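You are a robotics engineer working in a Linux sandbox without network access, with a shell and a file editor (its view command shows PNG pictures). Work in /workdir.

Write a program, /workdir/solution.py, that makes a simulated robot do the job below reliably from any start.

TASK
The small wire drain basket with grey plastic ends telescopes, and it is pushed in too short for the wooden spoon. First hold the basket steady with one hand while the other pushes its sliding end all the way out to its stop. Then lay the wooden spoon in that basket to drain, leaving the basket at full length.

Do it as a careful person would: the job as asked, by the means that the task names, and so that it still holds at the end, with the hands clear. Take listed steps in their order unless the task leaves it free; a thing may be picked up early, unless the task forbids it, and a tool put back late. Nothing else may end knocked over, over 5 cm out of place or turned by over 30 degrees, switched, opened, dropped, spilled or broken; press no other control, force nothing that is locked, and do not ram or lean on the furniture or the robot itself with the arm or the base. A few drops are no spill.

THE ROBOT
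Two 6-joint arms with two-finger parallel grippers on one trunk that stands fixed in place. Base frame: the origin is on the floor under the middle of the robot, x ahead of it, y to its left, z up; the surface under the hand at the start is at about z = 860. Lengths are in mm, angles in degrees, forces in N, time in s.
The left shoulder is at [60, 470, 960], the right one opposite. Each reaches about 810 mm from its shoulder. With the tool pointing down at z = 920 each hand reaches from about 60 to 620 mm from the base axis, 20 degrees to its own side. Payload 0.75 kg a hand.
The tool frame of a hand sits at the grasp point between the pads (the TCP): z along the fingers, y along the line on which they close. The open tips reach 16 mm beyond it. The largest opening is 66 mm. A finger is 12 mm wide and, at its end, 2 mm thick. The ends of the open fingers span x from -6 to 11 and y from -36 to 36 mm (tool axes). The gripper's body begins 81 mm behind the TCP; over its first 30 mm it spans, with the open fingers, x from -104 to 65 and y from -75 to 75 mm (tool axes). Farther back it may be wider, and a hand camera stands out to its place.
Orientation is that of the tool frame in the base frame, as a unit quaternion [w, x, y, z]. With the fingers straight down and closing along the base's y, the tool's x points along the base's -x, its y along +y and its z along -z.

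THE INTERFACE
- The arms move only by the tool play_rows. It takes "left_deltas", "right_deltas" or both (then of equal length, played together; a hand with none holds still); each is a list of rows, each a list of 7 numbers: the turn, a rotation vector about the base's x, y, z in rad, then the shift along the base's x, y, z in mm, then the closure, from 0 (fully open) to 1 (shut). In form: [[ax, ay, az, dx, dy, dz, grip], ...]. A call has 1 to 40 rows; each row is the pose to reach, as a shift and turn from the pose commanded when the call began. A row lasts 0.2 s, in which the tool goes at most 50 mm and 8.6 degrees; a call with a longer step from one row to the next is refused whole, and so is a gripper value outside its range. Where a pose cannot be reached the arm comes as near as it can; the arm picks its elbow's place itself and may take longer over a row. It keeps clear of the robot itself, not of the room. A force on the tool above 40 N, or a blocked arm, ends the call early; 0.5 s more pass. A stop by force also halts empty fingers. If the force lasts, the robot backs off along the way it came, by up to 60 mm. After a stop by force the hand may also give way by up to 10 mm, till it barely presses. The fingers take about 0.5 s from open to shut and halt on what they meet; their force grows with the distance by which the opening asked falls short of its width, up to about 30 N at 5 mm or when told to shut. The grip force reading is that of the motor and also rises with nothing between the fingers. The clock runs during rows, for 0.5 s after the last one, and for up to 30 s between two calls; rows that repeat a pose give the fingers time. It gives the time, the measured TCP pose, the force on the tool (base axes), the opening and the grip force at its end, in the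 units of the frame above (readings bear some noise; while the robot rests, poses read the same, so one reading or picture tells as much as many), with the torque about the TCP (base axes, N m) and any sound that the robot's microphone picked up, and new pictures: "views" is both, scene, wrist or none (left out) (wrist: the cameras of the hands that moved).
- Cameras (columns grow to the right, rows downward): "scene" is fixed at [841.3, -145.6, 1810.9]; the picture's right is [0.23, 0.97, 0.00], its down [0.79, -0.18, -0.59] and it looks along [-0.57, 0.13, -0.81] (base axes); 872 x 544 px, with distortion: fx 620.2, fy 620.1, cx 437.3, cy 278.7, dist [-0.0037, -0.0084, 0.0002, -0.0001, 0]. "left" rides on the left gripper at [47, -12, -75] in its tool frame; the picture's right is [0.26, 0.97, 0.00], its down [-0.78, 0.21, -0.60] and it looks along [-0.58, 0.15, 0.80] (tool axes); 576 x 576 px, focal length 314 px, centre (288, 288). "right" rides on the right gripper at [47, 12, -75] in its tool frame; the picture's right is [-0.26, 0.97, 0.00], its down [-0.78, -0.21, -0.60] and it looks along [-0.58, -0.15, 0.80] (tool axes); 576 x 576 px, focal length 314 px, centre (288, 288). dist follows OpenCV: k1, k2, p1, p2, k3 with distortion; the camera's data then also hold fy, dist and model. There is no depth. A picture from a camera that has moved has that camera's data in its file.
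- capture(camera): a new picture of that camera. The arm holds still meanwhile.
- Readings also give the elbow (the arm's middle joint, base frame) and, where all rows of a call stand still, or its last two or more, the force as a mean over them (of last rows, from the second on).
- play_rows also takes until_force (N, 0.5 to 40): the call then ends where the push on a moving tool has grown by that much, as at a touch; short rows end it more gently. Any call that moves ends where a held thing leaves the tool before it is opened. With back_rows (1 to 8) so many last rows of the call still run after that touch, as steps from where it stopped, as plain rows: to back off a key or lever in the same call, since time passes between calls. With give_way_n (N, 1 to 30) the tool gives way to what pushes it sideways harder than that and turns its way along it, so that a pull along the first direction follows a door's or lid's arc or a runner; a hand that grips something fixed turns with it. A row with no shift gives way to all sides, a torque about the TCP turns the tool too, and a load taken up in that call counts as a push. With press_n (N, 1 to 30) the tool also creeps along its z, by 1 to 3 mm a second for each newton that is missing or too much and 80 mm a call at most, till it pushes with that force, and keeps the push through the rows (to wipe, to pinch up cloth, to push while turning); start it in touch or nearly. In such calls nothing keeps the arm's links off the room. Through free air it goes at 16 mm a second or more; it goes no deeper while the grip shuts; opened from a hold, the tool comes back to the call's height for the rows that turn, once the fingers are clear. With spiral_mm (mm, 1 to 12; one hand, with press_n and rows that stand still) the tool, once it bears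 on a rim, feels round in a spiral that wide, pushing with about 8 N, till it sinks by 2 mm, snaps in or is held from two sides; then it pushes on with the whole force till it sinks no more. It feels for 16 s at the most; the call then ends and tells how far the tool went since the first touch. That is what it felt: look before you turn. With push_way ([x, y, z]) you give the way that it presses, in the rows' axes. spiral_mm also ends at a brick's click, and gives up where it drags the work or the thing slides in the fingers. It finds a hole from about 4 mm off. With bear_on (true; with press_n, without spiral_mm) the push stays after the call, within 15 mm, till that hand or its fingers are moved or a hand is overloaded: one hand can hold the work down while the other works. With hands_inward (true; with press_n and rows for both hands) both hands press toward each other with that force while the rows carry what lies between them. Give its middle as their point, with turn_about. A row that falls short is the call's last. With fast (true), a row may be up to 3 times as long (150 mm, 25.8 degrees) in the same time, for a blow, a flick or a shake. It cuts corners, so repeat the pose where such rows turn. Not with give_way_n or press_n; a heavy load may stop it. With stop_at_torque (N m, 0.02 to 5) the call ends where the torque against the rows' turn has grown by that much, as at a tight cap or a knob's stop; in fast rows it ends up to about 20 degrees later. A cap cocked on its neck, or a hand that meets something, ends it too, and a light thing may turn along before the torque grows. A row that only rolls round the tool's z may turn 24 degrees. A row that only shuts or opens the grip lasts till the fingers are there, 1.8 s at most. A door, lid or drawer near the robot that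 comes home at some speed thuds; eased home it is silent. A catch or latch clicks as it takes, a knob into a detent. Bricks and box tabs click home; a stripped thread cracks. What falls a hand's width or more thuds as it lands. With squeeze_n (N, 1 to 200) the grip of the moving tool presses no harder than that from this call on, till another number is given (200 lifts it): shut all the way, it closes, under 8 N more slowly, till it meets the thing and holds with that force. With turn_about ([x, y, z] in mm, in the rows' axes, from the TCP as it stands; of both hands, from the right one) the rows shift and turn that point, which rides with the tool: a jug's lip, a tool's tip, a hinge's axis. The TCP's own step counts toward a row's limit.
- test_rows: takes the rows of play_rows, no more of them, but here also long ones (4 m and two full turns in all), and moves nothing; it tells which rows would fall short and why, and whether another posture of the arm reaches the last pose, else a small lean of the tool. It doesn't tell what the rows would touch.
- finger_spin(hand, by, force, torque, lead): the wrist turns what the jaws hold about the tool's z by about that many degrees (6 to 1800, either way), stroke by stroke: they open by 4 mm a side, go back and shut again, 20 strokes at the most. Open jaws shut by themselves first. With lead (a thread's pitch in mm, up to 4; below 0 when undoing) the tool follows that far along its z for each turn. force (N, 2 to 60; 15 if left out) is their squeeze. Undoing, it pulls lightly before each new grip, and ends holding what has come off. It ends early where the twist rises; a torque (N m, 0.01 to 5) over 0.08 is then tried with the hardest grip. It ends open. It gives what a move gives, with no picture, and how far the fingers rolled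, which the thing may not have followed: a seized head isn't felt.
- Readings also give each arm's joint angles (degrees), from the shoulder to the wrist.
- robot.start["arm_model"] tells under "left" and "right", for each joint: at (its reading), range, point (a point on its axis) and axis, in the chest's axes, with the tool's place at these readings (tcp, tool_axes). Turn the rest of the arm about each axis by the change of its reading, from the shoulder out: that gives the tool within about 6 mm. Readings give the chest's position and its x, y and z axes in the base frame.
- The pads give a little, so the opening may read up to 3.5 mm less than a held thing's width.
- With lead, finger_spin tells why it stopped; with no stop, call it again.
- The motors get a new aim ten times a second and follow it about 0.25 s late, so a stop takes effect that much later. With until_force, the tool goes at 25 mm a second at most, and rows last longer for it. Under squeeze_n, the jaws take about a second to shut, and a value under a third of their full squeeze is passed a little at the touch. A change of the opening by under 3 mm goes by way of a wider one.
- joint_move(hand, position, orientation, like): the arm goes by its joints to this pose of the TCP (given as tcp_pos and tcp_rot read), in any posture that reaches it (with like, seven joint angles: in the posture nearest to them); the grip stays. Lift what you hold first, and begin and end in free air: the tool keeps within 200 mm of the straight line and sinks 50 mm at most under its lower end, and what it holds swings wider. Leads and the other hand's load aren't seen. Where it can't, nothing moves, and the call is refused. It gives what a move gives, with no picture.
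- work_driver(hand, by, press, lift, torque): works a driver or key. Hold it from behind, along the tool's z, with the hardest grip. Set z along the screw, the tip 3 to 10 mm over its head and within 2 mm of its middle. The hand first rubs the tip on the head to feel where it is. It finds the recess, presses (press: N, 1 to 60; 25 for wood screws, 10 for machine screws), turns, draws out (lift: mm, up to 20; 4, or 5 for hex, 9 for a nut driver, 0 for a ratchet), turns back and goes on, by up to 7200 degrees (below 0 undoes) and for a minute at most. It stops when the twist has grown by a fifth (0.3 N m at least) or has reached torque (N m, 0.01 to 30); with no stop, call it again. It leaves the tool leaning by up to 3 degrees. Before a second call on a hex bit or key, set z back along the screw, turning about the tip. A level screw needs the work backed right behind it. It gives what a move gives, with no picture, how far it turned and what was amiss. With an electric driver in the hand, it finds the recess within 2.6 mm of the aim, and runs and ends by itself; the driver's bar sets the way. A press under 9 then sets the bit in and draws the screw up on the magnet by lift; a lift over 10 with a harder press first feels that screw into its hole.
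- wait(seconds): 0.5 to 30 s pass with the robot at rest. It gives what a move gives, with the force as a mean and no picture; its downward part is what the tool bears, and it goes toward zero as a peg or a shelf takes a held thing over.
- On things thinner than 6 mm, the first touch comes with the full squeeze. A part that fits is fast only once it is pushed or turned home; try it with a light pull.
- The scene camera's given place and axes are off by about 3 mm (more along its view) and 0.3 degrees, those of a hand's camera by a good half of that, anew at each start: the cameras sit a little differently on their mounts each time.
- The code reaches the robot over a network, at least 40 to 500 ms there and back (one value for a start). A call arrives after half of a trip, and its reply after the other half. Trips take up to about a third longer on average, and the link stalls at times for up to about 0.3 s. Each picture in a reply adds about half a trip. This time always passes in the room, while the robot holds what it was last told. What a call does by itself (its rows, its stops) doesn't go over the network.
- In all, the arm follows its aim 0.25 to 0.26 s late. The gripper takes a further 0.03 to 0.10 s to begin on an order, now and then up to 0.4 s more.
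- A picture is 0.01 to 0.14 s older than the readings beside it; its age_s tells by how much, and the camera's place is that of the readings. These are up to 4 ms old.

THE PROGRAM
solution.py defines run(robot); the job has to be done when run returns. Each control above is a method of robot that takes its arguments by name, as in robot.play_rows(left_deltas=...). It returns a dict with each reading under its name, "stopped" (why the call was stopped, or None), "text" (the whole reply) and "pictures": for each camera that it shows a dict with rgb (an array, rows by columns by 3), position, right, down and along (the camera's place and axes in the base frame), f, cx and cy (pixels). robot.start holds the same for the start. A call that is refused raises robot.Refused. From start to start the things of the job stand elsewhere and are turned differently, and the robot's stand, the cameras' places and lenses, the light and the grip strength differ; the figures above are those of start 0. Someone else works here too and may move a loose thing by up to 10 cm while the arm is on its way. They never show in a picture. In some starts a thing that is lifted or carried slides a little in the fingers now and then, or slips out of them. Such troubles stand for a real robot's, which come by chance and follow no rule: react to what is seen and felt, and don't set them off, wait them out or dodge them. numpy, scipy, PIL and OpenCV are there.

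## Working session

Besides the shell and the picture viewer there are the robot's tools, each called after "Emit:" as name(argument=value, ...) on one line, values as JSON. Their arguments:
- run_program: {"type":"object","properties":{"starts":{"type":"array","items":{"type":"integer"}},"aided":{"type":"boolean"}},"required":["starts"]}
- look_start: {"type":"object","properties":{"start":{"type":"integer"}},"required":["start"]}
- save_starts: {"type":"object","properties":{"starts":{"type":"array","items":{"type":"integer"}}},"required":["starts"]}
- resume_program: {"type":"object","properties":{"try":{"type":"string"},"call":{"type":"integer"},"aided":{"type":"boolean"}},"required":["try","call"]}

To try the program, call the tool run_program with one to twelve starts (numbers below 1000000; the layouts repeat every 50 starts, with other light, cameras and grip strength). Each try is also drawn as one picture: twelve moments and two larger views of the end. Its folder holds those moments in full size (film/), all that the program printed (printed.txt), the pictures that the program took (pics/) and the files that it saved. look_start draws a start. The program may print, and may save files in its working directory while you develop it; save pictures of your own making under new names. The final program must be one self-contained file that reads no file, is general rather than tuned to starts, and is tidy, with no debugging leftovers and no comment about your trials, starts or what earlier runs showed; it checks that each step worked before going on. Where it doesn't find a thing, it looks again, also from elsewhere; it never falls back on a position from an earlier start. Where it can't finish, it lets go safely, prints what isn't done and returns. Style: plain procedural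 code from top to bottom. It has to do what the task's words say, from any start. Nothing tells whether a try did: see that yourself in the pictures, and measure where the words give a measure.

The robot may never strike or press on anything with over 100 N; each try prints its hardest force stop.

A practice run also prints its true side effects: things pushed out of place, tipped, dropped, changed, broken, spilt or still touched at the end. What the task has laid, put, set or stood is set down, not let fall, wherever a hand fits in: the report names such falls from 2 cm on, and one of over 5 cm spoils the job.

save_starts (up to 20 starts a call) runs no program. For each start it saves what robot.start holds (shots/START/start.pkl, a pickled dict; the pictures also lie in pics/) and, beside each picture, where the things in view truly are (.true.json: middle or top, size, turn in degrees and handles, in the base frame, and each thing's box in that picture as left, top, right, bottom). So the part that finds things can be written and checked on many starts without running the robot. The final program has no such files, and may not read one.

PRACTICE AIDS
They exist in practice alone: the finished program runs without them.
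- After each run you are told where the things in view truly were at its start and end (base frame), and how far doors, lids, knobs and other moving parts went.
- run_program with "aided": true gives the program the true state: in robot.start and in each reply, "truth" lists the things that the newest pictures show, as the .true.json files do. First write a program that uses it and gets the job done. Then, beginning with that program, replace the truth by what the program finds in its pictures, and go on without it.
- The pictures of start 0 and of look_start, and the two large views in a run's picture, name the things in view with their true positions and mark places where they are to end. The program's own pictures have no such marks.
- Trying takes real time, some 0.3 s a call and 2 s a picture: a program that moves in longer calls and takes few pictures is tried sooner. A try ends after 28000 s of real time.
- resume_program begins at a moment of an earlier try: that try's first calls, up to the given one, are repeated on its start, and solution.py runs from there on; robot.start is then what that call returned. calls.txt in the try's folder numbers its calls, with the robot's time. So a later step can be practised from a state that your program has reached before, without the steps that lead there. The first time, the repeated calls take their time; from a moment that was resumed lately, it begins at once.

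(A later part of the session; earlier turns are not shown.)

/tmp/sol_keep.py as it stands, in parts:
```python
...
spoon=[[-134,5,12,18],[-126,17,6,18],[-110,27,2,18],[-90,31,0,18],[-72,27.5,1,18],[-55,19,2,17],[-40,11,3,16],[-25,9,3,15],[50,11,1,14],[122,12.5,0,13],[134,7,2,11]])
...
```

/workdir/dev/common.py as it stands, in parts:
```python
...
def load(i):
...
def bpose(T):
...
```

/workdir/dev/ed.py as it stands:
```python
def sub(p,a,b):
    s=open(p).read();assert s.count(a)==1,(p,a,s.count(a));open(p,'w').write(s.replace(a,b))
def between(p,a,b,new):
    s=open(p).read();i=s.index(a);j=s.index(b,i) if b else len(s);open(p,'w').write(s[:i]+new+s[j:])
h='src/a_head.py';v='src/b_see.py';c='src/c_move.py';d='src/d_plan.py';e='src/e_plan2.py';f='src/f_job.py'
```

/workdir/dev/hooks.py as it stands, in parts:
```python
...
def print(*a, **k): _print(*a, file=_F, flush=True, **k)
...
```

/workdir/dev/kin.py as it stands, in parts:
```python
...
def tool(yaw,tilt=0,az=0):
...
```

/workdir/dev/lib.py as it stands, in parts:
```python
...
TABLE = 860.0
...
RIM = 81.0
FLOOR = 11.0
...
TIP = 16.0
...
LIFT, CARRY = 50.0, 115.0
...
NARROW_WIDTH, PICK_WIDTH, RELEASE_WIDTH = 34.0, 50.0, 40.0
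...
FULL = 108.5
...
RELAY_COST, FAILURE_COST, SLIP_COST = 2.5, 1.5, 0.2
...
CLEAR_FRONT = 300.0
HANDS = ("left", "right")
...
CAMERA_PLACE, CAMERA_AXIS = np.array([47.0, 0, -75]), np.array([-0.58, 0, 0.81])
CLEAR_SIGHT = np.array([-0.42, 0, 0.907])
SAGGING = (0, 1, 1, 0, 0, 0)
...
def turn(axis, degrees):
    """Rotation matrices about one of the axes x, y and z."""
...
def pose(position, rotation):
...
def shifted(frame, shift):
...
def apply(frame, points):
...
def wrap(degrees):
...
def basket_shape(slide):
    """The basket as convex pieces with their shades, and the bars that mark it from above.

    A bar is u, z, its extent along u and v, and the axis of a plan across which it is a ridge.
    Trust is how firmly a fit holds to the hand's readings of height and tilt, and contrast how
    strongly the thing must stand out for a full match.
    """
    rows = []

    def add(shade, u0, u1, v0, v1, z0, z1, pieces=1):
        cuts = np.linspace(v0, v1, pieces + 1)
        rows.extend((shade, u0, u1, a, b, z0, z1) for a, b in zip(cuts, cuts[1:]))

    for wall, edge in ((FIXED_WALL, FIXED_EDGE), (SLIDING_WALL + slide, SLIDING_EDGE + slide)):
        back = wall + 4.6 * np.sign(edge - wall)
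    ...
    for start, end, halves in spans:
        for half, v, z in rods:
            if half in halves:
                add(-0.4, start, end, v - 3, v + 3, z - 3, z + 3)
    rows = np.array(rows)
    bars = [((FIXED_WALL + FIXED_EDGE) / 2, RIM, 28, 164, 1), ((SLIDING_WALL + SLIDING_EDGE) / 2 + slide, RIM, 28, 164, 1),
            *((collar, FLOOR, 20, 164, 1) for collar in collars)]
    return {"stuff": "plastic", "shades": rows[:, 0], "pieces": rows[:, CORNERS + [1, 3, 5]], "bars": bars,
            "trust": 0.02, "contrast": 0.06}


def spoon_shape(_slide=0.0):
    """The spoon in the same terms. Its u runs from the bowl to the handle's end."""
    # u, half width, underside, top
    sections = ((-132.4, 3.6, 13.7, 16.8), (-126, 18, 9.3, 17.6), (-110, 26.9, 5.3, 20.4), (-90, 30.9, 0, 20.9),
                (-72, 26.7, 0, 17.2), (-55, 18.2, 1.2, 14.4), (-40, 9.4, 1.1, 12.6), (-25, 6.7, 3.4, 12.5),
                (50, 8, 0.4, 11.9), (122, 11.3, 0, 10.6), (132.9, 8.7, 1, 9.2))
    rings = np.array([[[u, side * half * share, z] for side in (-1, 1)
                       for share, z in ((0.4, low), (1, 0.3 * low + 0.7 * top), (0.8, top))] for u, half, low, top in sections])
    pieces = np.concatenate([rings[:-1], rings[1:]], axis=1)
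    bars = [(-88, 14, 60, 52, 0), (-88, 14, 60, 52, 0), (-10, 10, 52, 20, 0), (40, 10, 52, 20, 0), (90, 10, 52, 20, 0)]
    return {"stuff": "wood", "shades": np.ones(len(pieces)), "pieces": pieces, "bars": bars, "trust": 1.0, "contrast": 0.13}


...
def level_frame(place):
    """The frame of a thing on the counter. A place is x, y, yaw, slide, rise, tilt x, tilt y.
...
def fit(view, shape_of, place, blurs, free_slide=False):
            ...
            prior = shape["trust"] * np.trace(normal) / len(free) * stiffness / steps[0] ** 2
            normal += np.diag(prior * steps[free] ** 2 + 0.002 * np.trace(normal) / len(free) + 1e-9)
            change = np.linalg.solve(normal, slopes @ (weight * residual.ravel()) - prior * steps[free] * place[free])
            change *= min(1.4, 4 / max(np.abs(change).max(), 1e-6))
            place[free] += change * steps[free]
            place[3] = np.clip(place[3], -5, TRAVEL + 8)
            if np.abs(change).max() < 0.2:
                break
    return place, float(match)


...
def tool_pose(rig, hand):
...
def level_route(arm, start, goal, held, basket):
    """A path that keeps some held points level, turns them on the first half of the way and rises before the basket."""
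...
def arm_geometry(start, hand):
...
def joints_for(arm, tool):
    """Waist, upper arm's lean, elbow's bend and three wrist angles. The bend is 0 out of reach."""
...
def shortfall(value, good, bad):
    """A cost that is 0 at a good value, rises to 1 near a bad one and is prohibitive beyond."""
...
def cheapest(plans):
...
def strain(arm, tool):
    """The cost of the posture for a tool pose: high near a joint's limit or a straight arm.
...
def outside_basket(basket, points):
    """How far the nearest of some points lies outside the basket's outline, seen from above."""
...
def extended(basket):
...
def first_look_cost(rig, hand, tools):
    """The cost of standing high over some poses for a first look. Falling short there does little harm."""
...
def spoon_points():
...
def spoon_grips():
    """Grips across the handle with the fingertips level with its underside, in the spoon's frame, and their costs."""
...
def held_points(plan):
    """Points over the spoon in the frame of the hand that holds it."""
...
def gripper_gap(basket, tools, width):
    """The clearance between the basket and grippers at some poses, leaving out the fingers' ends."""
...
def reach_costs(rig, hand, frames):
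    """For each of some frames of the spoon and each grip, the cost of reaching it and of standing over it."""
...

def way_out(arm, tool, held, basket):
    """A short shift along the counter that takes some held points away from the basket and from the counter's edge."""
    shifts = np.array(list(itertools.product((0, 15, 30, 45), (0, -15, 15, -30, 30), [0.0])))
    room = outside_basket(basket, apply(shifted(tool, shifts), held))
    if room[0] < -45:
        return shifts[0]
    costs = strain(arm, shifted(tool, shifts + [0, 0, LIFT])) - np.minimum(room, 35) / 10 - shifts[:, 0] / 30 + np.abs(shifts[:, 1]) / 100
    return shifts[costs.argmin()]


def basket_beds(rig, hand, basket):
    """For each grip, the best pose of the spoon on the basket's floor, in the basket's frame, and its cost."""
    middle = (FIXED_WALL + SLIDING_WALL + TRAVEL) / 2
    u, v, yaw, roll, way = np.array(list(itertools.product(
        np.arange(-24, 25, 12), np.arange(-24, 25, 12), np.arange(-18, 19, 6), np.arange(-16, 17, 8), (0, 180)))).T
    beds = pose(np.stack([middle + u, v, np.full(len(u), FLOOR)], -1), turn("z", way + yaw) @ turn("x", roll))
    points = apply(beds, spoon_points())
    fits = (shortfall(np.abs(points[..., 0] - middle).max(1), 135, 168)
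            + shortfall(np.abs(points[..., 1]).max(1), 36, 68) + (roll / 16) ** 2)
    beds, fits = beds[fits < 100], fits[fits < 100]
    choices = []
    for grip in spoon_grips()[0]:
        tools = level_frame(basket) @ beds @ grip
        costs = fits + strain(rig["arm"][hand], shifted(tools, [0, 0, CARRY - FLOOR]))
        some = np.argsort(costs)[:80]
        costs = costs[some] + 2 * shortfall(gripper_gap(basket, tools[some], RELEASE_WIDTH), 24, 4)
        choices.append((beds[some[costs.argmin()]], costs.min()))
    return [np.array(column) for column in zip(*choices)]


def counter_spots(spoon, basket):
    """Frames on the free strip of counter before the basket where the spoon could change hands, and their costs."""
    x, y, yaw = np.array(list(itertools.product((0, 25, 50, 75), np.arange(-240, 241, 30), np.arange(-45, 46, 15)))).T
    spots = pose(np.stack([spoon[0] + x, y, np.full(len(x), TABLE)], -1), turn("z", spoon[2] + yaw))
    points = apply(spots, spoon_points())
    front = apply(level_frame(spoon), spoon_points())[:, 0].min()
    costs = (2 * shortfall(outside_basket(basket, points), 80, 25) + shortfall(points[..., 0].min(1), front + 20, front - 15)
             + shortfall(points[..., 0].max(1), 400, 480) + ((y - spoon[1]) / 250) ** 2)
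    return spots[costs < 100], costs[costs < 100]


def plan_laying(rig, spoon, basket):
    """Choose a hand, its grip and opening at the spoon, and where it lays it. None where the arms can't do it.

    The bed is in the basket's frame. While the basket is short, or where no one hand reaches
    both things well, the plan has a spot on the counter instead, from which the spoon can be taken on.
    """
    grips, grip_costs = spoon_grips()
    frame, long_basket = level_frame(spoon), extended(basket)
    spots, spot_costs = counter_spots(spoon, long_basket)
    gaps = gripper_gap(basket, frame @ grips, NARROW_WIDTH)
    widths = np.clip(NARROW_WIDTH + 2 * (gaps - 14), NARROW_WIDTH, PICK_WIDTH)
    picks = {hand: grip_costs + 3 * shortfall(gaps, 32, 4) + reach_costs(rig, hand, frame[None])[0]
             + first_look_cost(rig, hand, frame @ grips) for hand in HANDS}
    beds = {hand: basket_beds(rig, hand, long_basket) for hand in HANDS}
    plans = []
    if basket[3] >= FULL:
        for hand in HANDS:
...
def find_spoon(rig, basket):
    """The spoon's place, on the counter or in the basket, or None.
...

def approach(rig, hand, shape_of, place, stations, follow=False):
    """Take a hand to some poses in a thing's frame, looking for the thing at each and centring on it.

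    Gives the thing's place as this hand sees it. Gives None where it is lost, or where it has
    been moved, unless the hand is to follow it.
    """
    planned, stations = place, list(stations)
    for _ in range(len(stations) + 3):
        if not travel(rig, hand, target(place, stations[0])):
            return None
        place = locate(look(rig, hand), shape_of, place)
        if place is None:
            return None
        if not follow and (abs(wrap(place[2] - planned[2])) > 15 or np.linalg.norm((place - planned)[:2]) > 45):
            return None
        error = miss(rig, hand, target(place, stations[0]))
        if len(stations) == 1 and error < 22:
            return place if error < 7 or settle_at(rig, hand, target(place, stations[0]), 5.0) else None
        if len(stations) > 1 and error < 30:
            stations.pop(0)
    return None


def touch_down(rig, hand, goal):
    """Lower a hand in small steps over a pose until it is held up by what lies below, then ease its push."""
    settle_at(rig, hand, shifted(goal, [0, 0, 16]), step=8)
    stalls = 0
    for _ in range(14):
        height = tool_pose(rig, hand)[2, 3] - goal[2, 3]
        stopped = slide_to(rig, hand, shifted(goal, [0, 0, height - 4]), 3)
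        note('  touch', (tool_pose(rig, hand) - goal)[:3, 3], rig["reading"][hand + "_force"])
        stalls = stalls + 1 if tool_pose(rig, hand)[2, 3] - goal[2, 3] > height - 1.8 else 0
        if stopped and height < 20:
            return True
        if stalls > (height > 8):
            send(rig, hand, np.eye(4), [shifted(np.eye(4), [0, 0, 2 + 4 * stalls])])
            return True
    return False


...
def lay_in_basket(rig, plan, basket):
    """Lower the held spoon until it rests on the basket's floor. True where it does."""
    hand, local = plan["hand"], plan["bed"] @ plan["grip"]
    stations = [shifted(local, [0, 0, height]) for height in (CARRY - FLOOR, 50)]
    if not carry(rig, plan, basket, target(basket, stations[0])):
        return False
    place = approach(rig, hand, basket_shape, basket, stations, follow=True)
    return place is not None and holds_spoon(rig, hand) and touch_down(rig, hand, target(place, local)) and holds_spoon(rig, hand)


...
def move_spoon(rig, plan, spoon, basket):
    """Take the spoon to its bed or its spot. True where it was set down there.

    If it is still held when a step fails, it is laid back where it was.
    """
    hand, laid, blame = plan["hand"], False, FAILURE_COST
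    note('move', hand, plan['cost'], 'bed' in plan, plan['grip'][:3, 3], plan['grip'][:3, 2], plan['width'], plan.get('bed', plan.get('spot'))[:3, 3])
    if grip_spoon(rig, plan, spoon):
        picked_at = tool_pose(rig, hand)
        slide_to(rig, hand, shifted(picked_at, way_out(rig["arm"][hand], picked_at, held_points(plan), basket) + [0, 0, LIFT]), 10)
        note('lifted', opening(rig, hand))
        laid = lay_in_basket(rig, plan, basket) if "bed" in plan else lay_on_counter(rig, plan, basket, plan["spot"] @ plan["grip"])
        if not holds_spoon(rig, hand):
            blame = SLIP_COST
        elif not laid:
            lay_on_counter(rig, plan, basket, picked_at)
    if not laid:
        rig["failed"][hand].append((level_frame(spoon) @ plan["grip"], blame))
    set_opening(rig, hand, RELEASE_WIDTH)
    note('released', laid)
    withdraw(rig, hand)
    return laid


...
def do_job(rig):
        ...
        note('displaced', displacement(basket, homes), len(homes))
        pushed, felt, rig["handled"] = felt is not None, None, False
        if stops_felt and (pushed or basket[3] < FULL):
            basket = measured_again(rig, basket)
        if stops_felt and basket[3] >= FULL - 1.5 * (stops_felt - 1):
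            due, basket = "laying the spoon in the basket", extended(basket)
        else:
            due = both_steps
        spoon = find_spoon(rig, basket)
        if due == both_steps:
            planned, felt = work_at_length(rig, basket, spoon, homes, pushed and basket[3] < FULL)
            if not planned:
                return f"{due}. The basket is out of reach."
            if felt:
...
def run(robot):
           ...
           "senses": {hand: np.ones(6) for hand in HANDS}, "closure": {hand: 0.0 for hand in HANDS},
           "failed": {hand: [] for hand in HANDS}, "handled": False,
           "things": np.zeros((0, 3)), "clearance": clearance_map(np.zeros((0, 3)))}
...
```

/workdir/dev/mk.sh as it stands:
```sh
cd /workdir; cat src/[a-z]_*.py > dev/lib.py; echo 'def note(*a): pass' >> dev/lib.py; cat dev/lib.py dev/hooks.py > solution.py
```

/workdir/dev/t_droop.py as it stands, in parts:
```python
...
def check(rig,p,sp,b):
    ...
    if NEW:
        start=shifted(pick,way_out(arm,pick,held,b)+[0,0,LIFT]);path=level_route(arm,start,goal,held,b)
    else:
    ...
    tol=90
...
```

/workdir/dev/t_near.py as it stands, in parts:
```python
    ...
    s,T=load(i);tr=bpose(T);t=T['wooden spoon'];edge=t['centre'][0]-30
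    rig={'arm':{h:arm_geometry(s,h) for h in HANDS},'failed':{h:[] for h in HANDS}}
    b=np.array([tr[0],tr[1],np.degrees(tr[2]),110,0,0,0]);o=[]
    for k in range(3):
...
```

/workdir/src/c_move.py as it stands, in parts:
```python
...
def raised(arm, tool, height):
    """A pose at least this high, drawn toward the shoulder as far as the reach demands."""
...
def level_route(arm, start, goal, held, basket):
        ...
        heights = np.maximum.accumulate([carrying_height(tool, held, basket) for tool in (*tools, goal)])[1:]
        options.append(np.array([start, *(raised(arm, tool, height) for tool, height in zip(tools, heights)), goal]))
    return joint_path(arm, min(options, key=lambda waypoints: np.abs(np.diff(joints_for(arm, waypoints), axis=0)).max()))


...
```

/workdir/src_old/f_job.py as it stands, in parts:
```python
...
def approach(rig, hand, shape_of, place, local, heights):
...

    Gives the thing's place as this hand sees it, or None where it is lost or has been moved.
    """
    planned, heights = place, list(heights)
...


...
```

View /workdir/dev/m0.png

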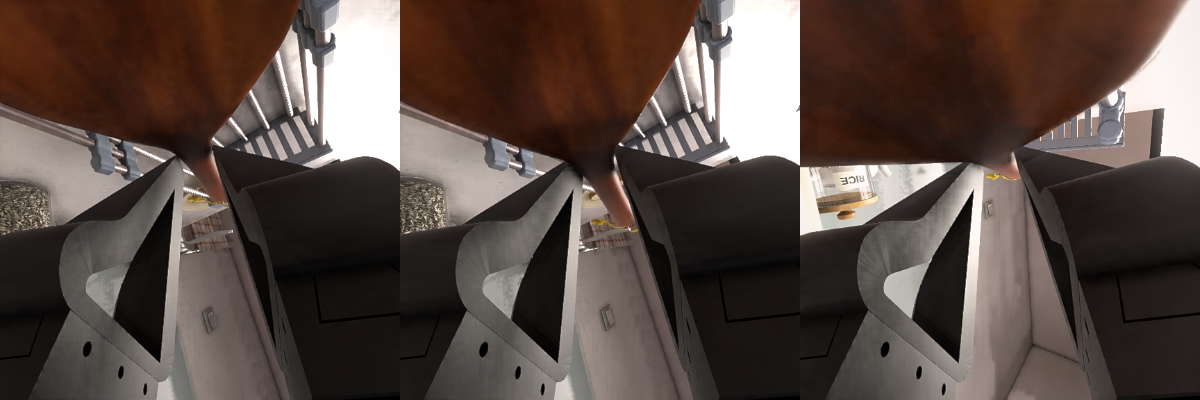

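```bash
cd /workdir; python3 - <<'E'
import glob,re,numpy as np
R=[]
for f in glob.glob('runs/02[1-8]_*/debug.txt'):
    for l in open(f):
        m=re.match(r'locate h basket_shape \[(.*?)\] ([0-9.]+)',l)
        if m and 'start283' not in f: R.append([*map(float,m[1].split()),float(m[2])])
R=np.array(R);G=R[R[:,7]>0.6];print(len(R),len(G))
print('rise',np.percentile(G[:,4],[0,0.5,2,50,98,99.5,100]));print('tilt',np.percentile(np.hypot(G[:,5],G[:,6]),[50,90,98,99.5,100]))
print(R[R[:,7]<=0.6][:,4:].round(2).tolist())
E
awk '/^lifted 9.50/{f=1} f{print} /^released/{if(f) exit}' runs/028_start253/debug.txt | grep -E "touch|locate|released" | cut -c1-140; sed -n '/^def best_fit/,$p' src/b_see.py
```

```text
603 583
rise [-24.1   -11.509 -10.436  -3.8     4.472   6.627   8.9  ]
tilt [2.58069758 4.59521389 6.87294636 8.23522256 9.92824254]
[[-5.7, 0.6, -4.9, 0.56], [-73.9, 9.8, 8.3, 0.15], [-6.8, 1.9, -1.4, 0.47], [-0.6, 0.7, -3.4, 0.59], [-30.5, -15.0, -11.3, 0.46], [-5.2, 0.6, -1.4, 0.45], [-133.6, -16.4, -11.9, 0.59], [-122.4, -23.1, 1.6, 0.13], [23.9, 1.1, -1.5, 0.14], [53.9, -2.6, 5.6, 0.17], [-7.6, 2.2, -4.4, 0.47], [15.5, -3.4, 2.6, 0.13], [-8.8, -1.0, 2.0, 0.59], [-7.2, -0.5, -3.1, 0.55], [-100.5, 0.4, 20.1, 0.17], [-72.1, -28.3, 18.1, 0.35], [-86.6, -26.0, 19.6, 0.07], [11.0, -6.6, 6.1, 0.57], [-2.6, 4.4, -0.2, 0.57], [-2.2, 3.0, -1.0, 0.58]]
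locate h basket_shape [518.5 205.6 -163.4 110.0 -4.4 1.4 0.3] 0.78  | B517,202,-164,110 S414,169,1017,-165,8
locate h basket_shape [517.8 205.9 -163.5 110.0 -4.8 2.0 -0.9] 0.73  | B517,202,-164,110 S418,177,958,-163,7
  touch [0.1 0.7 12.6] [3.3 -1.9 4.8]  | B517,202,-164,110 S417,178,919,-164,6
  touch [-1.1 -0.3 8.4] [3.0 -2.6 5.9]  | B517,202,-164,110 S416,177,915,-164,6
  touch [-1.1 0.3 4.4] [-2.6 0.4 4.6]  | B517,202,-164,110 S416,177,911,-164,6
  touch [-0.1 -0.6 4.6] [-3.5 0.8 9.7]  | B517,202,-164,110 S417,176,911,-164,6
released True  | B517,200,-164,110 S413,177,877,-164,2
def best_fit(view, shape_of, places, free_slide=False):
    """The best of the fits from several places, and its match."""
    coarse, fine = ((5, 2.5), (2.5, 1)) if view["tool"] is None else ((10, 5), (2.5, 1))
    rough = sorted((fit(view, shape_of, place, coarse, free_slide) for place in places), key=lambda found: -found[1])
    starts = [places[0], *(place for place, _ in rough[:3])]
    return max((fit(view, shape_of, place, fine, free_slide) for place in starts), key=lambda found: found[1])


def end_for_end(place):
    """The place of a basket with the same outline and its two ends exchanged."""
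    reach = FIXED_WALL + SLIDING_WALL + place[3]
    x, y, _ = level_frame(place)[:3, 3] + reach * level_frame(place)[:3, 0]
    return np.r_[x, y, wrap(place[2] + 180), place[3:]]


def search_basket(view, slides, last):
    """Find the basket anywhere on the counter, trying some slides. Gives its place and the match."""
    places = [place for slide in slides
              for place in guesses(view, basket_shape, np.array([450, 50, 0, slide, 0, 0, 0]), 450, np.arange(0, 180, 5.0), 4)]
    place, _ = best_fit(view, basket_shape, places, True)
    ways = [way for way in (place, end_for_end(place)) if last is None or abs(wrap(way[2] - last[2])) <= 90]
    return best_fit(view, basket_shape, ways, True)


def things_beyond(view, basket):
    """Points, in the basket's frame, at which a view from above shows something other than counter round its sliding end.

    Things have sharp outlines, and most are yellower than the counter.
    """
    frame = seen_frame(view, basket)
    outline = project(view, apply(frame, basket_shape(basket[3])["pieces"].reshape(-1, 3)))
    usable = cv2.fillConvexPoly(view["usable"].copy(), cv2.convexHull(outline.astype(np.int32)), 0)
    slope = np.hypot(cv2.Sobel(view["light"], -1, 1, 0), cv2.Sobel(view["light"], -1, 0, 1)) / 8
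    u, v = np.meshgrid(np.arange(0, 420, 2.0), np.arange(-250, 250, 2.0))
    cells = np.stack([u, v, np.zeros_like(u)], -1)
    usable, slope, blue = (sample(view, image, apply(frame, cells))
                           for image in (cv2.erode(usable, np.ones((7, 7))), slope, cv2.GaussianBlur(view["blue"], (0, 0), 1.5)))
    usable = usable > 0.99
    beside = usable & (u < SLIDING_EDGE + basket[3] + 70) & (np.abs(v) < 150)
    if beside.sum() < 300:
        return np.zeros((0, 3))
    marked = usable & ((slope > 0.07) | (blue < np.percentile(blue[beside], 80) - 0.11))
    _, labels, sizes, _ = cv2.connectedComponentsWithStats(marked.astype(np.uint8))
    return cells[::2, ::2][(marked & (sizes[labels, cv2.CC_STAT_AREA] > 60))[::2, ::2]]


def search_spoon(view):
    """Find the spoon anywhere on the counter. Gives its place and the match."""
    around = np.array([400, 0, 0, 0, 0, 0, 0.0])
    return best_fit(view, spoon_shape, guesses(view, spoon_shape, around, 450, np.arange(0, 360, 6.0), 4))
```

```bash
cd /workdir; python3 - <<'E'
import sys; sys.path.insert(0,'dev')
from ed import *
sub(v,'''    Trust is how firmly a fit holds to the hand's readings of height and tilt, and contrast how
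    strongly the thing must stand out for a full match.
''','''    Trust is how firmly a fit holds to the hand's readings of height and tilt, leeway how far it
    may depart from them, and contrast how strongly the thing must stand out for a full match.
''')
sub(v,'''"trust": 0.02, "contrast": 0.06}''','''"trust": 0.02, "leeway": (28, 12), "contrast": 0.06}''')
sub(v,'''"pieces": pieces, "bars": bars, "trust": 1.0, "contrast": 0.13}''','''"pieces": pieces, "bars": bars,
            "trust": 1.0, "leeway": (90, 30), "contrast": 0.13}''')
sub(v,'''    return place, float(match)
''','''    plausible = abs(place[4]) < shape["leeway"][0] and np.hypot(*place[5:]) < shape["leeway"][1]
    return place, float(match) if plausible else 0.0
''')
# no following
sub(f,"def approach(rig, hand, shape_of, place, stations, follow=False):","def approach(rig, hand, shape_of, place, stations):")
sub(f,'''    Gives the thing's place as this hand sees it. Gives None where it is lost, or where it has
    been moved, unless the hand is to follow it.
''','''    Gives the thing's place as this hand sees it, or None where it is lost or has been moved.
''')
sub(f,'''        if place is None:
            return None
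        if not follow and (abs(wrap(place[2] - planned[2])) > 15 or np.linalg.norm((place - planned)[:2]) > 45):
''','''        if place is None or abs(wrap(place[2] - planned[2])) > 15 or np.linalg.norm((place - planned)[:2]) > 45:
''')
sub(f,"basket, stations, follow=True)","basket, stations)")
sub(f,'''    """Lower a hand in small steps over a pose until it is held up by what lies below, then ease its push."""''',
'''    """Lower a hand in small steps until it is held up by what lies below, then ease its push. True where that is near a pose."""''')
sub(f,'''        height = tool_pose(rig, hand)[2, 3] - goal[2, 3]
        stopped''','''        height = tool_pose(rig, hand)[2, 3] - goal[2, 3]
        if height > 40:
            return False
        stopped''')
sub(f,'''way_out(rig["arm"][hand], picked_at, held_points(plan), basket)''','''way_out(rig, plan, picked_at, basket)''')
sub(f,'''        spoon = find_spoon(rig, basket)
''','''        spoon = find_spoon(rig, basket)
        if last is None and spoon is not None:
            rig["edge"] = apply(level_frame(spoon), spoon_points())[:, 0].min()
''')
sub(f,'''"handled": False,''','''"handled": False, "edge": CLEAR_FRONT,''')
between(e,"def way_out(","def basket_beds(",'''def way_out(rig, plan, tool, basket):
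    """A short shift along the counter that takes the gripped spoon away from the basket and from the counter's edge."""
    shifts = np.array(list(itertools.product((0, -15, 15, -30, 30, 45), (0, -15, 15, -30, 30), [0.0])))
    room = outside_basket(basket, apply(shifted(tool, shifts), held_points(plan)))
    if room[0] < -45:
        return shifts[0]
    depth = tool[0, 3] + shifts[:, 0] - rig["edge"]
    costs = (strain(rig["arm"][plan["hand"]], shifted(tool, shifts + [0, 0, LIFT])) + np.linalg.norm(shifts, axis=1) / 100
             + np.maximum(35 - room, 0) / 10 + np.maximum(70 - depth, 0) / 20)
    return shifts[costs.argmin()]


''')
sub(e,'''    choices = []
    for grip in spoon_grips()[0]:
        tools = level_frame(basket) @ beds @ grip
        costs = fits + strain(''','''    choices = []
    for grip in spoon_grips()[0]:
        tools = level_frame(basket) @ beds @ grip
        blinding = 3 * shortfall(np.linalg.norm(apply(grip, [CAMERA_PLACE]) - BOWL), 80, 58)
        costs = fits + blinding + strain(''')
sub(e,'''    """For each grip, the best pose of the spoon on the basket's floor, in the basket's frame, and its cost."""''',
'''    """For each grip, the best pose of the spoon on the basket's floor, in the basket's frame, and its cost.

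    The spoon's bowl hides the basket from a camera that stands close over it.
    """''')
between(e,"def counter_spots(","def plan_laying(",'''def counter_spots(rig, spoon, basket):
    """Frames on the free strip of counter before the basket where the spoon could change hands, and their costs."""
    x, y, yaw = np.array(list(itertools.product(np.arange(20, 121, 25), np.arange(-240, 241, 30), np.arange(-45, 46, 15)))).T
    spots = pose(np.stack([rig["edge"] + x, y, np.full(len(x), TABLE)], -1), turn("z", np.copysign(90, wrap(spoon[2])) + yaw))
    points = apply(spots, spoon_points())
    costs = (2 * shortfall(outside_basket(basket, points), 80, 20) + shortfall(points[..., 0].min(1) - rig["edge"], 20, -12)
             + shortfall(points[..., 0].max(1), 400, 480) + ((y - spoon[1]) / 250) ** 2)
    return spots[costs < 100], costs[costs < 100]


''')
sub(e,"counter_spots(spoon, long_basket)","counter_spots(rig, spoon, long_basket)")
sub(h,"CLEAR_SIGHT = ","BOWL = np.array([-88.0, 0, 15])\nCLEAR_SIGHT = ")
for p in ('dev/t_droop.py','dev/t_near.py'):
    s=open(p).read().replace("'failed':{h:[] for h in HANDS}}","'failed':{h:[] for h in HANDS}}\n    rig['edge']=apply(level_frame(np.r_[t['centre'][:2],t['yaw'],0,0,0,0.]),spoon_points())[:,0].min()").replace("way_out(arm,pick,held,b)","way_out(rig,p,pick,b)")
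    open(p,'w').write(s)
E
sh dev/mk.sh; cat > dev/t_case.py <<'E'
import sys,time; sys.path.insert(0,'dev')
from common import *
from lib import *
for i,b,sps in ((33,[451.3,229.5,-91.8],([286,-193,-90],[321,-219,-91],[368,-250,-85],[444,-200,69])),(37,[477,95,176],([342,-33,1],))):
    s,T=load(i);t=T['wooden spoon']
    rig={'arm':{h:arm_geometry(s,h) for h in HANDS},'failed':{h:[] for h in HANDS}}
    rig['edge']=apply(level_frame(np.r_[t['centre'][:2],t['yaw'],0,0,0,0.]),spoon_points())[:,0].min()
    for sp in sps:
        sp=np.r_[sp,0,0,0,0.];B=np.r_[b,110,0,0,0.];o=[]
        for _ in range(3):
            p=plan_laying(rig,sp,B)
            if p is None: o.append('NONE');break
            o.append(f"{p['hand']} {p['cost']:.1f} u{p['grip'][0,3]:.0f} z{p['grip'][:3,2].round(1)} out{way_out(rig,p,level_frame(sp)@p['grip'],B)}")
            if 'bed' in p: break
            sp=np.r_[p['spot'][:2,3],np.degrees(np.arctan2(p['spot'][1,0],p['spot'][0,0])),0,0,0,0];o.append(str(sp[:3].round()))
        print(i,rig['edge'].round(),o)
E
python3 dev/t_case.py;  (OMP_NUM_THREADS=1 python3 dev/t_droop.py 0 > /tmp/d0 & OMP_NUM_THREADS=1 python3 dev/t_droop.py 1 > /tmp/d1; wait); cat /tmp/d0 /tmp/d1 | sed 's/(tol[^)]*)//g' | tr '\n' ';'
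```

```text
33 245.0 ['right 4.3 u-20 z[ 0.  0. -1.] out[ 30. -30.   0.]', '[265. -30. -90.]', 'left 1.0 u-20 z[ 0.  0. -1.] out[15.  0.  0.]']
33 245.0 ['right 4.5 u-20 z[ 0.  0. -1.] out[  0. -30.   0.]', '[265. -30. -90.]', 'left 1.0 u-20 z[ 0.  0. -1.] out[15.  0.  0.]']
33 245.0 ['right 4.6 u-20 z[ 0.  0. -1.] out[0. 0. 0.]', '[265. -30. -90.]', 'left 1.0 u-20 z[ 0.  0. -1.] out[15.  0.  0.]']
33 245.0 ['right 4.5 u-20 z[ 0.  0. -1.] out[-15. -30.   0.]', '[290. -60.  90.]', 'left 2.0 u-17 z[-0.2 -0.2 -1. ] out[15.  0.  0.]']
37 223.0 ['left 3.7 u-25 z[ 0.3  0.  -1. ] out[-15. -15.   0.]']
39 B4.1 6s;37 s5.8B5.8 10s;35 B3.5 6s;33 B3.0 5s;29 s4.2s4.0s4.0 20s;27 s5.8B2.7 12s;25 s3.0B0.2 16s;21 B0.8 6s;19 s4.4B1.8 13s;13 B2.1 7s;11 B0.9 7s;9 B2.4 6s;7 B4.9 6s;3 B2.2 7s;1 B4.8 7s;mean [ 62.   15.8   6.   23.    0.3   3.3   0.7 168.7] min tol [48. 48. 48. 48. 48. 48.];38 B5.5 5s;36 B4.5 4s;34 s3.5B0.9 12s;32 B3.6 6s;30 B2.5 6s;28 B0.8 6s;26 s5.3B1.3 13s;24 s3.1B0.3 13s;22 s3.0B0.9 16s;20 B1.6 7s;18 B2.4 7s;16 B1.7 6s;12 B0.8 6s;10 B4.3 6s;8 B1.7 7s;6 B0.9 7s;4 B1.7 7s;2 s9.7s9.7s9.7 20s;0 B2.2 8s;mean [ 60.   16.9   4.5  21.7   0.2   3.3   0.7 184.1] min tol [48. 48. 48. 48. 48. 48.];
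```

```bash
cd /workdir; cat > dev/x_blind.py <<'E'
import sys,pickle,glob; sys.path.insert(0,'dev')
from common import *
R=[]
for d in sorted(glob.glob('runs/02[1-8]_*')):
    try: L=pickle.load(open(d+'/log.pkl','rb'));N=pickle.load(open(d+'/notes.pkl','rb'))
    except Exception: continue
    for k,a in N:
        if a[0]!='locate' or a[2]!='basket_shape': continue
        n,c,p,r,T=L[k]
        if c=='scene' or not 8<r[c+'_grip_width']<25 or 'wooden spoon' not in T: continue
        t=T['wooden spoon'];y=np.radians(t['yaw']);b=np.array(t['centre'])+[-88*np.cos(y),-88*np.sin(y),6]
        if t['centre'][2]<955: continue
        R.append((np.linalg.norm(np.array(p['position'])-b),p['along'][2],a[4]))
R=np.array(sorted(R));print(' '.join(f'{a:.0f}/{b:.1f}/{c:.2f}' for a,b,c in R))
E
python3 dev/x_blind.py
```

```text
14/-0.3/0.44 17/-0.3/0.46 43/-0.3/0.67 43/-0.3/0.53 44/-0.3/0.46 47/-0.4/0.73 51/-0.4/0.68 52/-0.4/0.69 52/-0.4/0.69 53/-0.3/0.75 55/-0.3/0.43 56/-0.4/0.70 56/-0.1/0.68 57/-0.6/0.67 57/-0.6/0.76 57/-0.6/0.81 58/-0.5/0.78 58/-0.6/0.79 58/-0.4/0.17 59/-0.6/0.78 60/-0.6/0.78 60/-0.6/0.81 60/-0.6/0.78 61/-0.5/0.79 62/-0.3/0.46 62/-0.6/0.79 63/-0.6/0.80 64/-0.6/0.83 66/-0.6/0.78 66/-0.6/0.80 66/-0.4/0.70 66/-0.7/0.81 67/-0.6/0.81 67/-0.7/0.80 67/-0.6/0.79 67/-0.6/0.78 69/-0.6/0.83 70/-0.7/0.86 71/-0.6/0.84 73/-0.7/0.82 74/-0.7/0.82 75/-0.6/0.79 76/-0.6/0.82 80/-0.8/0.84 83/-0.8/0.35 84/-0.7/0.88 93/-0.7/0.78 99/-0.9/0.81 116/-1.0/0.90 116/-0.9/0.89 120/-0.9/0.87 122/-0.9/0.87 124/-1.0/0.84 125/-0.7/0.78 125/-0.7/0.73 128/-0.9/0.83 129/-0.9/0.89 132/-0.9/0.91 134/-0.9/0.84 134/-0.9/0.86 136/-1.0/0.69 161/-0.7/0.84 168/-0.4/0.70
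```

```bash
cd /workdir; python3 - <<'E'
import sys; sys.path.insert(0,'dev')
from ed import *
sub(h,"BOWL = np.array([-88.0, 0, 15])\n","")
sub(e,'''        blinding = 3 * shortfall(np.linalg.norm(apply(grip, [CAMERA_PLACE]) - BOWL), 80, 58)
        costs = fits + blinding + strain(''','''        costs = fits + 2 * shortfall(grip[2, :3] @ CAMERA_AXIS, -0.52, -0.33) + strain(''')
sub(e,"    The spoon's bowl hides the basket from a camera that stands close over it.","    The spoon hides the basket from a camera that looks along it.")
between(e,"def plan_laying(",None,'''def turn_costs(arm, starts, ends):
    return ((joints_for(arm, starts) - joints_for(arm, ends))[..., 5] / 160) ** 2


def plan_laying(rig, spoon, basket):
    """Choose a hand, its grip and opening at the spoon, and where it lays it. None where the arms can't do it.

    The bed is in the basket's frame. While the basket is short, or where no one hand reaches
    both things well, the plan has a spot on the counter instead, from which the spoon can be taken on.
    """
    grips, grip_costs = spoon_grips()
    frame, long_basket = level_frame(spoon), extended(basket)
    spots, spot_costs = counter_spots(rig, spoon, long_basket)
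    gaps = gripper_gap(basket, frame @ grips, NARROW_WIDTH)
    widths = np.clip(NARROW_WIDTH + 2 * (gaps - 14), NARROW_WIDTH, PICK_WIDTH)
    plans, relays, onward = [], {}, np.full(len(spots), np.inf)
    for hand in HANDS:
        arm = rig["arm"][hand]
        beds, bed_costs = basket_beds(rig, hand, long_basket)
        laid, bed_costs = level_frame(basket) @ beds @ grips, bed_costs + 10 * (grips[:, 0, 3] > 45)
        picks = (grip_costs + 3 * shortfall(gaps, 32, 4) + reach_costs(rig, hand, frame[None])[0]
                 + first_look_cost(rig, hand, frame @ grips))
        if basket[3] >= FULL:
            costs = picks + bed_costs + turn_costs(arm, frame @ grips, laid)
            k = costs.argmin()
            plans.append({"cost": costs[k], "hand": hand, "grip": grips[k], "width": widths[k], "bed": beds[k]})
        if len(spots):
            there = reach_costs(rig, hand, spots)
            relays[hand] = picks + there + turn_costs(arm, frame @ grips, spots[:, None] @ grips)
            onward = np.minimum(onward, (there + grip_costs + bed_costs + turn_costs(arm, spots[:, None] @ grips, laid)).min(1))
    for hand in relays:
        costs = RELAY_COST * (1 + rig["relays"]) + relays[hand] + (spot_costs + onward)[:, None]
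        i, k = np.unravel_index(costs.argmin(), costs.shape)
        plans.append({"cost": costs[i, k], "hand": hand, "grip": grips[k], "width": widths[k], "spot": spots[i]})
    return cheapest(plans)
''')
sub(f,'''"handled": False, "edge"''','''"handled": False, "relays": 0, "edge"''')
sub(f,'''    if not laid:
        rig["failed"][hand].append((level_frame(spoon) @ plan["grip"], blame))
''','''    if not laid:
        rig["failed"][hand].append((level_frame(spoon) @ plan["grip"], blame))
    rig["relays"] = rig["relays"] + 1 if laid and "spot" in plan else 0
''')
for p in ('dev/t_droop.py','dev/t_near.py','dev/t_case.py'):
    s=open(p).read().replace("'failed':{h:[] for h in HANDS}}","'failed':{h:[] for h in HANDS},'relays':0}").replace("if 'bed' in p: break","rig['relays']=0 if 'bed' in p else rig['relays']+1\n"+" "*(12 if 'case' in p else 8)+"if 'bed' in p: break")
    open(p,'w').write(s)
E
sh dev/mk.sh; python3 dev/t_case.py;  (OMP_NUM_THREADS=1 python3 dev/t_droop.py 0 > /tmp/d0 & OMP_NUM_THREADS=1 python3 dev/t_droop.py 1 > /tmp/d1; wait); cat /tmp/d0 /tmp/d1 | sed 's/(tol[^)]*)//g' | tr '\n' ';'
```

```text
33 245.0 ['right 4.3 u-20 z[ 0.  0. -1.] out[ 30. -30.   0.]', '[265. -60. -90.]', 'left 1.0 u-22 z[ 0.1  0.  -1. ] out[15.  0.  0.]']
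33 245.0 ['right 4.5 u-20 z[ 0.  0. -1.] out[  0. -30.   0.]', '[265. -60. -90.]', 'left 1.0 u-22 z[ 0.1  0.  -1. ] out[15.  0.  0.]']
33 245.0 ['right 4.6 u-20 z[ 0.  0. -1.] out[0. 0. 0.]', '[265. -60. -90.]', 'left 1.0 u-22 z[ 0.1  0.  -1. ] out[15.  0.  0.]']
33 245.0 ['right 4.6 u-20 z[ 0.  0. -1.] out[-15. -30.   0.]', '[290. -60.  90.]', 'left 2.0 u-17 z[-0.2 -0.2 -1. ] out[15.  0.  0.]']
37 223.0 ['left 3.7 u-25 z[ 0.3  0.  -1. ] out[-15. -15.   0.]']
39 B3.4 7s;37 B4.8 6s;35 B3.5 6s;33 B2.4 7s;29 s4.3B1.6 14s;27 s5.7B2.0 13s;25 s3.0B0.2 14s;21 B0.6 7s;19 s3.7B1.0 13s;13 B2.1 7s;11 B0.9 7s;9 B2.4 7s;7 B5.0 7s;3 B2.2 7s;1 B5.1 7s;mean [ 57.3  17.1   5.7  25.4   0.2   2.8   0.8 185. ] min tol [48. 48. 48. 48. 48. 48.];38 B5.5 6s;36 B4.4 5s;34 B1.5 6s;32 B1.7 7s;30 B2.5 6s;28 B0.8 7s;26 s5.0B1.2 14s;24 s3.1B0.2 14s;22 B1.5 8s;20 B1.6 7s;18 B1.3 7s;16 B1.7 7s;12 B0.7 7s;10 B3.7 7s;8 B0.7 8s;6 B0.5 7s;4 B1.3 7s;2 B7.5 7s;0 B1.0 7s;mean [ 50.   19.9   5.2  32.5   0.2   2.3   0.9 196.6] min tol [ 6. 48. 48. 48. 48. 48.];
```

```bash
cd /workdir; grep -E "tol[0-9]," /tmp/d0; cat > /tmp/x.py <<'E'
import sys; sys.path.insert(0,'dev')
from common import *
from lib import *
np.set_printoptions(suppress=True,linewidth=200)
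s,T=load(2);t=T['wooden spoon'];tr=bpose(T)
rig={'arm':{h:arm_geometry(s,h) for h in HANDS},'failed':{h:[] for h in HANDS},'relays':0}
sp=np.r_[t['centre'][:2],t['yaw'],0,0,0,0.];b=np.array([tr[0],tr[1],np.degrees(tr[2]),110,0,0,0])
rig['edge']=apply(level_frame(sp),spoon_points())[:,0].min()
p=plan_laying(rig,sp,b);print(p['hand'],p['grip'].round(1),p['bed'].round(1),sp,b)
pick=level_frame(sp)@p['grip'];arm=rig['arm'][p['hand']];held=held_points(p)
goal=level_frame(b)@shifted(p['bed']@p['grip'],[0,0,CARRY-FLOOR])
w=way_out(rig,p,pick,b);print(w)
path=level_route(arm,shifted(pick,w+[0,0,LIFT]),goal,held,b)
for T_ in path[:12]:
    P=apply(T_,held);print(T_[:3,3].round(),round(P[:,2].min()-TABLE),round(float(outside_basket(b,P))),round(float(strain(arm,T_)),1))
E
python3 /tmp/x.py
```

```text
left [[ -0.9  -0.1   0.5 -27.8]
 [  0.    1.    0.2  -3.3]
 [ -0.5   0.2  -0.8  21.1]
 [  0.    0.    0.    1. ]] [[ 1.   0.2  0.  97.5]
 [-0.2  1.   0.1  0. ]
 [ 0.  -0.1  1.  11. ]
 [ 0.   0.   0.   1. ]] [ 295. -188.  -90.    0.    0.    0.    0.] [421.          67.           1.77828374 110.           0.           0.           0.        ]
[30. 15.  0.]
[ 317. -134.  958.] 77 -1 0.7
[ 311. -120.  984.] 103 -14 0.4
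[ 305. -106. 1009.] 128 -22 0.1
[ 298.  -90. 1033.] 152 -21 0.0
[ 305.  -86. 1032.] 151 -25 0.0
[ 311.  -82. 1032.] 150 -23 0.0
[ 317.  -78. 1033.] 151 -22 0.0
[ 322.  -71. 1032.] 150 -28 0.0
[ 327.  -64. 1032.] 150 -28 0.0
[ 333.  -57. 1033.] 151 -27 0.0
[ 338.  -50. 1032.] 150 -32 0.0
[ 343.  -43. 1032.] 150 -33 0.0
```

```bash
cd /workdir; python3 - <<'E'
import sys; sys.path.insert(0,'dev')
from ed import *
sub(c,'''        options.append(np.array([start, *(raised(arm, tool, height) for tool, height in zip(tools, heights)), goal]))
''','''        steps = zip((start, *tools), (min(heights[0], TABLE + TIP + RIM + 15), *heights))
        options.append(np.array([start, *(raised(arm, tool, height) for tool, height in steps), goal]))
''')
sub(e,"+ np.maximum(35 - room, 0) / 10 + np.maximum(70 - depth, 0) / 20)","+ (np.maximum(35 - room, 0) / 15) ** 2 + np.maximum(70 - depth, 0) / 20)")
E
sh dev/mk.sh; python3 /tmp/x.py | tail -13 | head -7; (OMP_NUM_THREADS=1 python3 dev/t_droop.py 0 > /tmp/d0 & OMP_NUM_THREADS=1 python3 dev/t_droop.py 1 > /tmp/d1; wait); tail -qn1 /tmp/d0 /tmp/d1; grep -hE "tol[0-3]?[0-9]," /tmp/d0 /tmp/d1; sed -n '/^def joint_path/,/^def route/p' src/c_move.py | head -12
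```

```text
[0. 0. 0.]
[ 285. -143.  953.] 72 11 0.5
[ 278. -123.  972.] 91 4 0.0
[ 276. -117.  992.] 111 5 0.1
[ 274. -111. 1013.] 132 -1 0.1
[ 271. -104. 1033.] 152 1 0.1
[ 278.  -99. 1032.] 151 2 0.1
mean [ 57.3  17.8   5.8  25.5   0.2   2.8   0.8 185. ] min tol [48. 48. 48. 48. 48. 48.]
mean [ 50.4  20.5   5.3  32.5   0.2   2.3   0.9 196.6] min tol [15. 48. 48. 48. 48. 48.]
2 B7.5(tol15,n29,r13,t80,st0) 7s
def joint_path(arm, waypoints):
    """Poses along straight moves of the joints through some waypoints."""
    path = []
    for start, end in zip(waypoints, waypoints[1:]):
        fine = links_for(arm, np.linspace(joints_for(arm, start), joints_for(arm, end), 41))[1]
        length = max(np.linalg.norm(np.diff(fine[:, :3, 3], axis=0), axis=1).max() / 32,
                     max(np.linalg.norm(rotation_between(a, b)) for a, b in zip(fine, fine[1:])) / np.radians(6.5))
        count = int(40 * length) + 2
        path.extend(links_for(arm, np.linspace(joints_for(arm, start), joints_for(arm, end), count))[1][1:])
```

```bash
cd /workdir && ls && wc -l src/*.py && cat dev/mk.sh && cat dev/final.py
```

```text
dev
pics
runs
shots
solution.py
src
src_015
src_021
src_023
src_old
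start0
   74 src/a_head.py
  301 src/b_see.py
  170 src/c_move.py
  341 src/d_plan.py
  115 src/e_plan2.py
  394 src/f_job.py
 1395 total
cd /workdir; cat src/[a-z]_*.py > dev/lib.py; echo 'def note(*a): pass' >> dev/lib.py; cat dev/lib.py dev/hooks.py > solution.py
import glob,re,ast
parts=[]
for f in sorted(glob.glob('src/[a-z]_*.py')):
    parts.append('\n'.join(l for l in open(f).read().split('\n') if not re.match(r'\s*note\(',l)).strip('\n'))
s='\n\n\n'.join(parts)+'\n'
tree=ast.parse(s)
names={n.id for n in ast.walk(tree) if isinstance(n,ast.Name) and isinstance(n.ctx,ast.Load)}
defs=[n.name for n in tree.body if isinstance(n,ast.FunctionDef)]+[t.id for n in tree.body if isinstance(n,ast.Assign) for x in n.targets for t in ast.walk(x) if isinstance(t,ast.Name)]
print('unused',[d for d in defs if d not in names],'lines',s.count('\n'),'longest',max(map(len,s.split('\n'))), 'note' in names)
open('solution.py','w').write(s)
```

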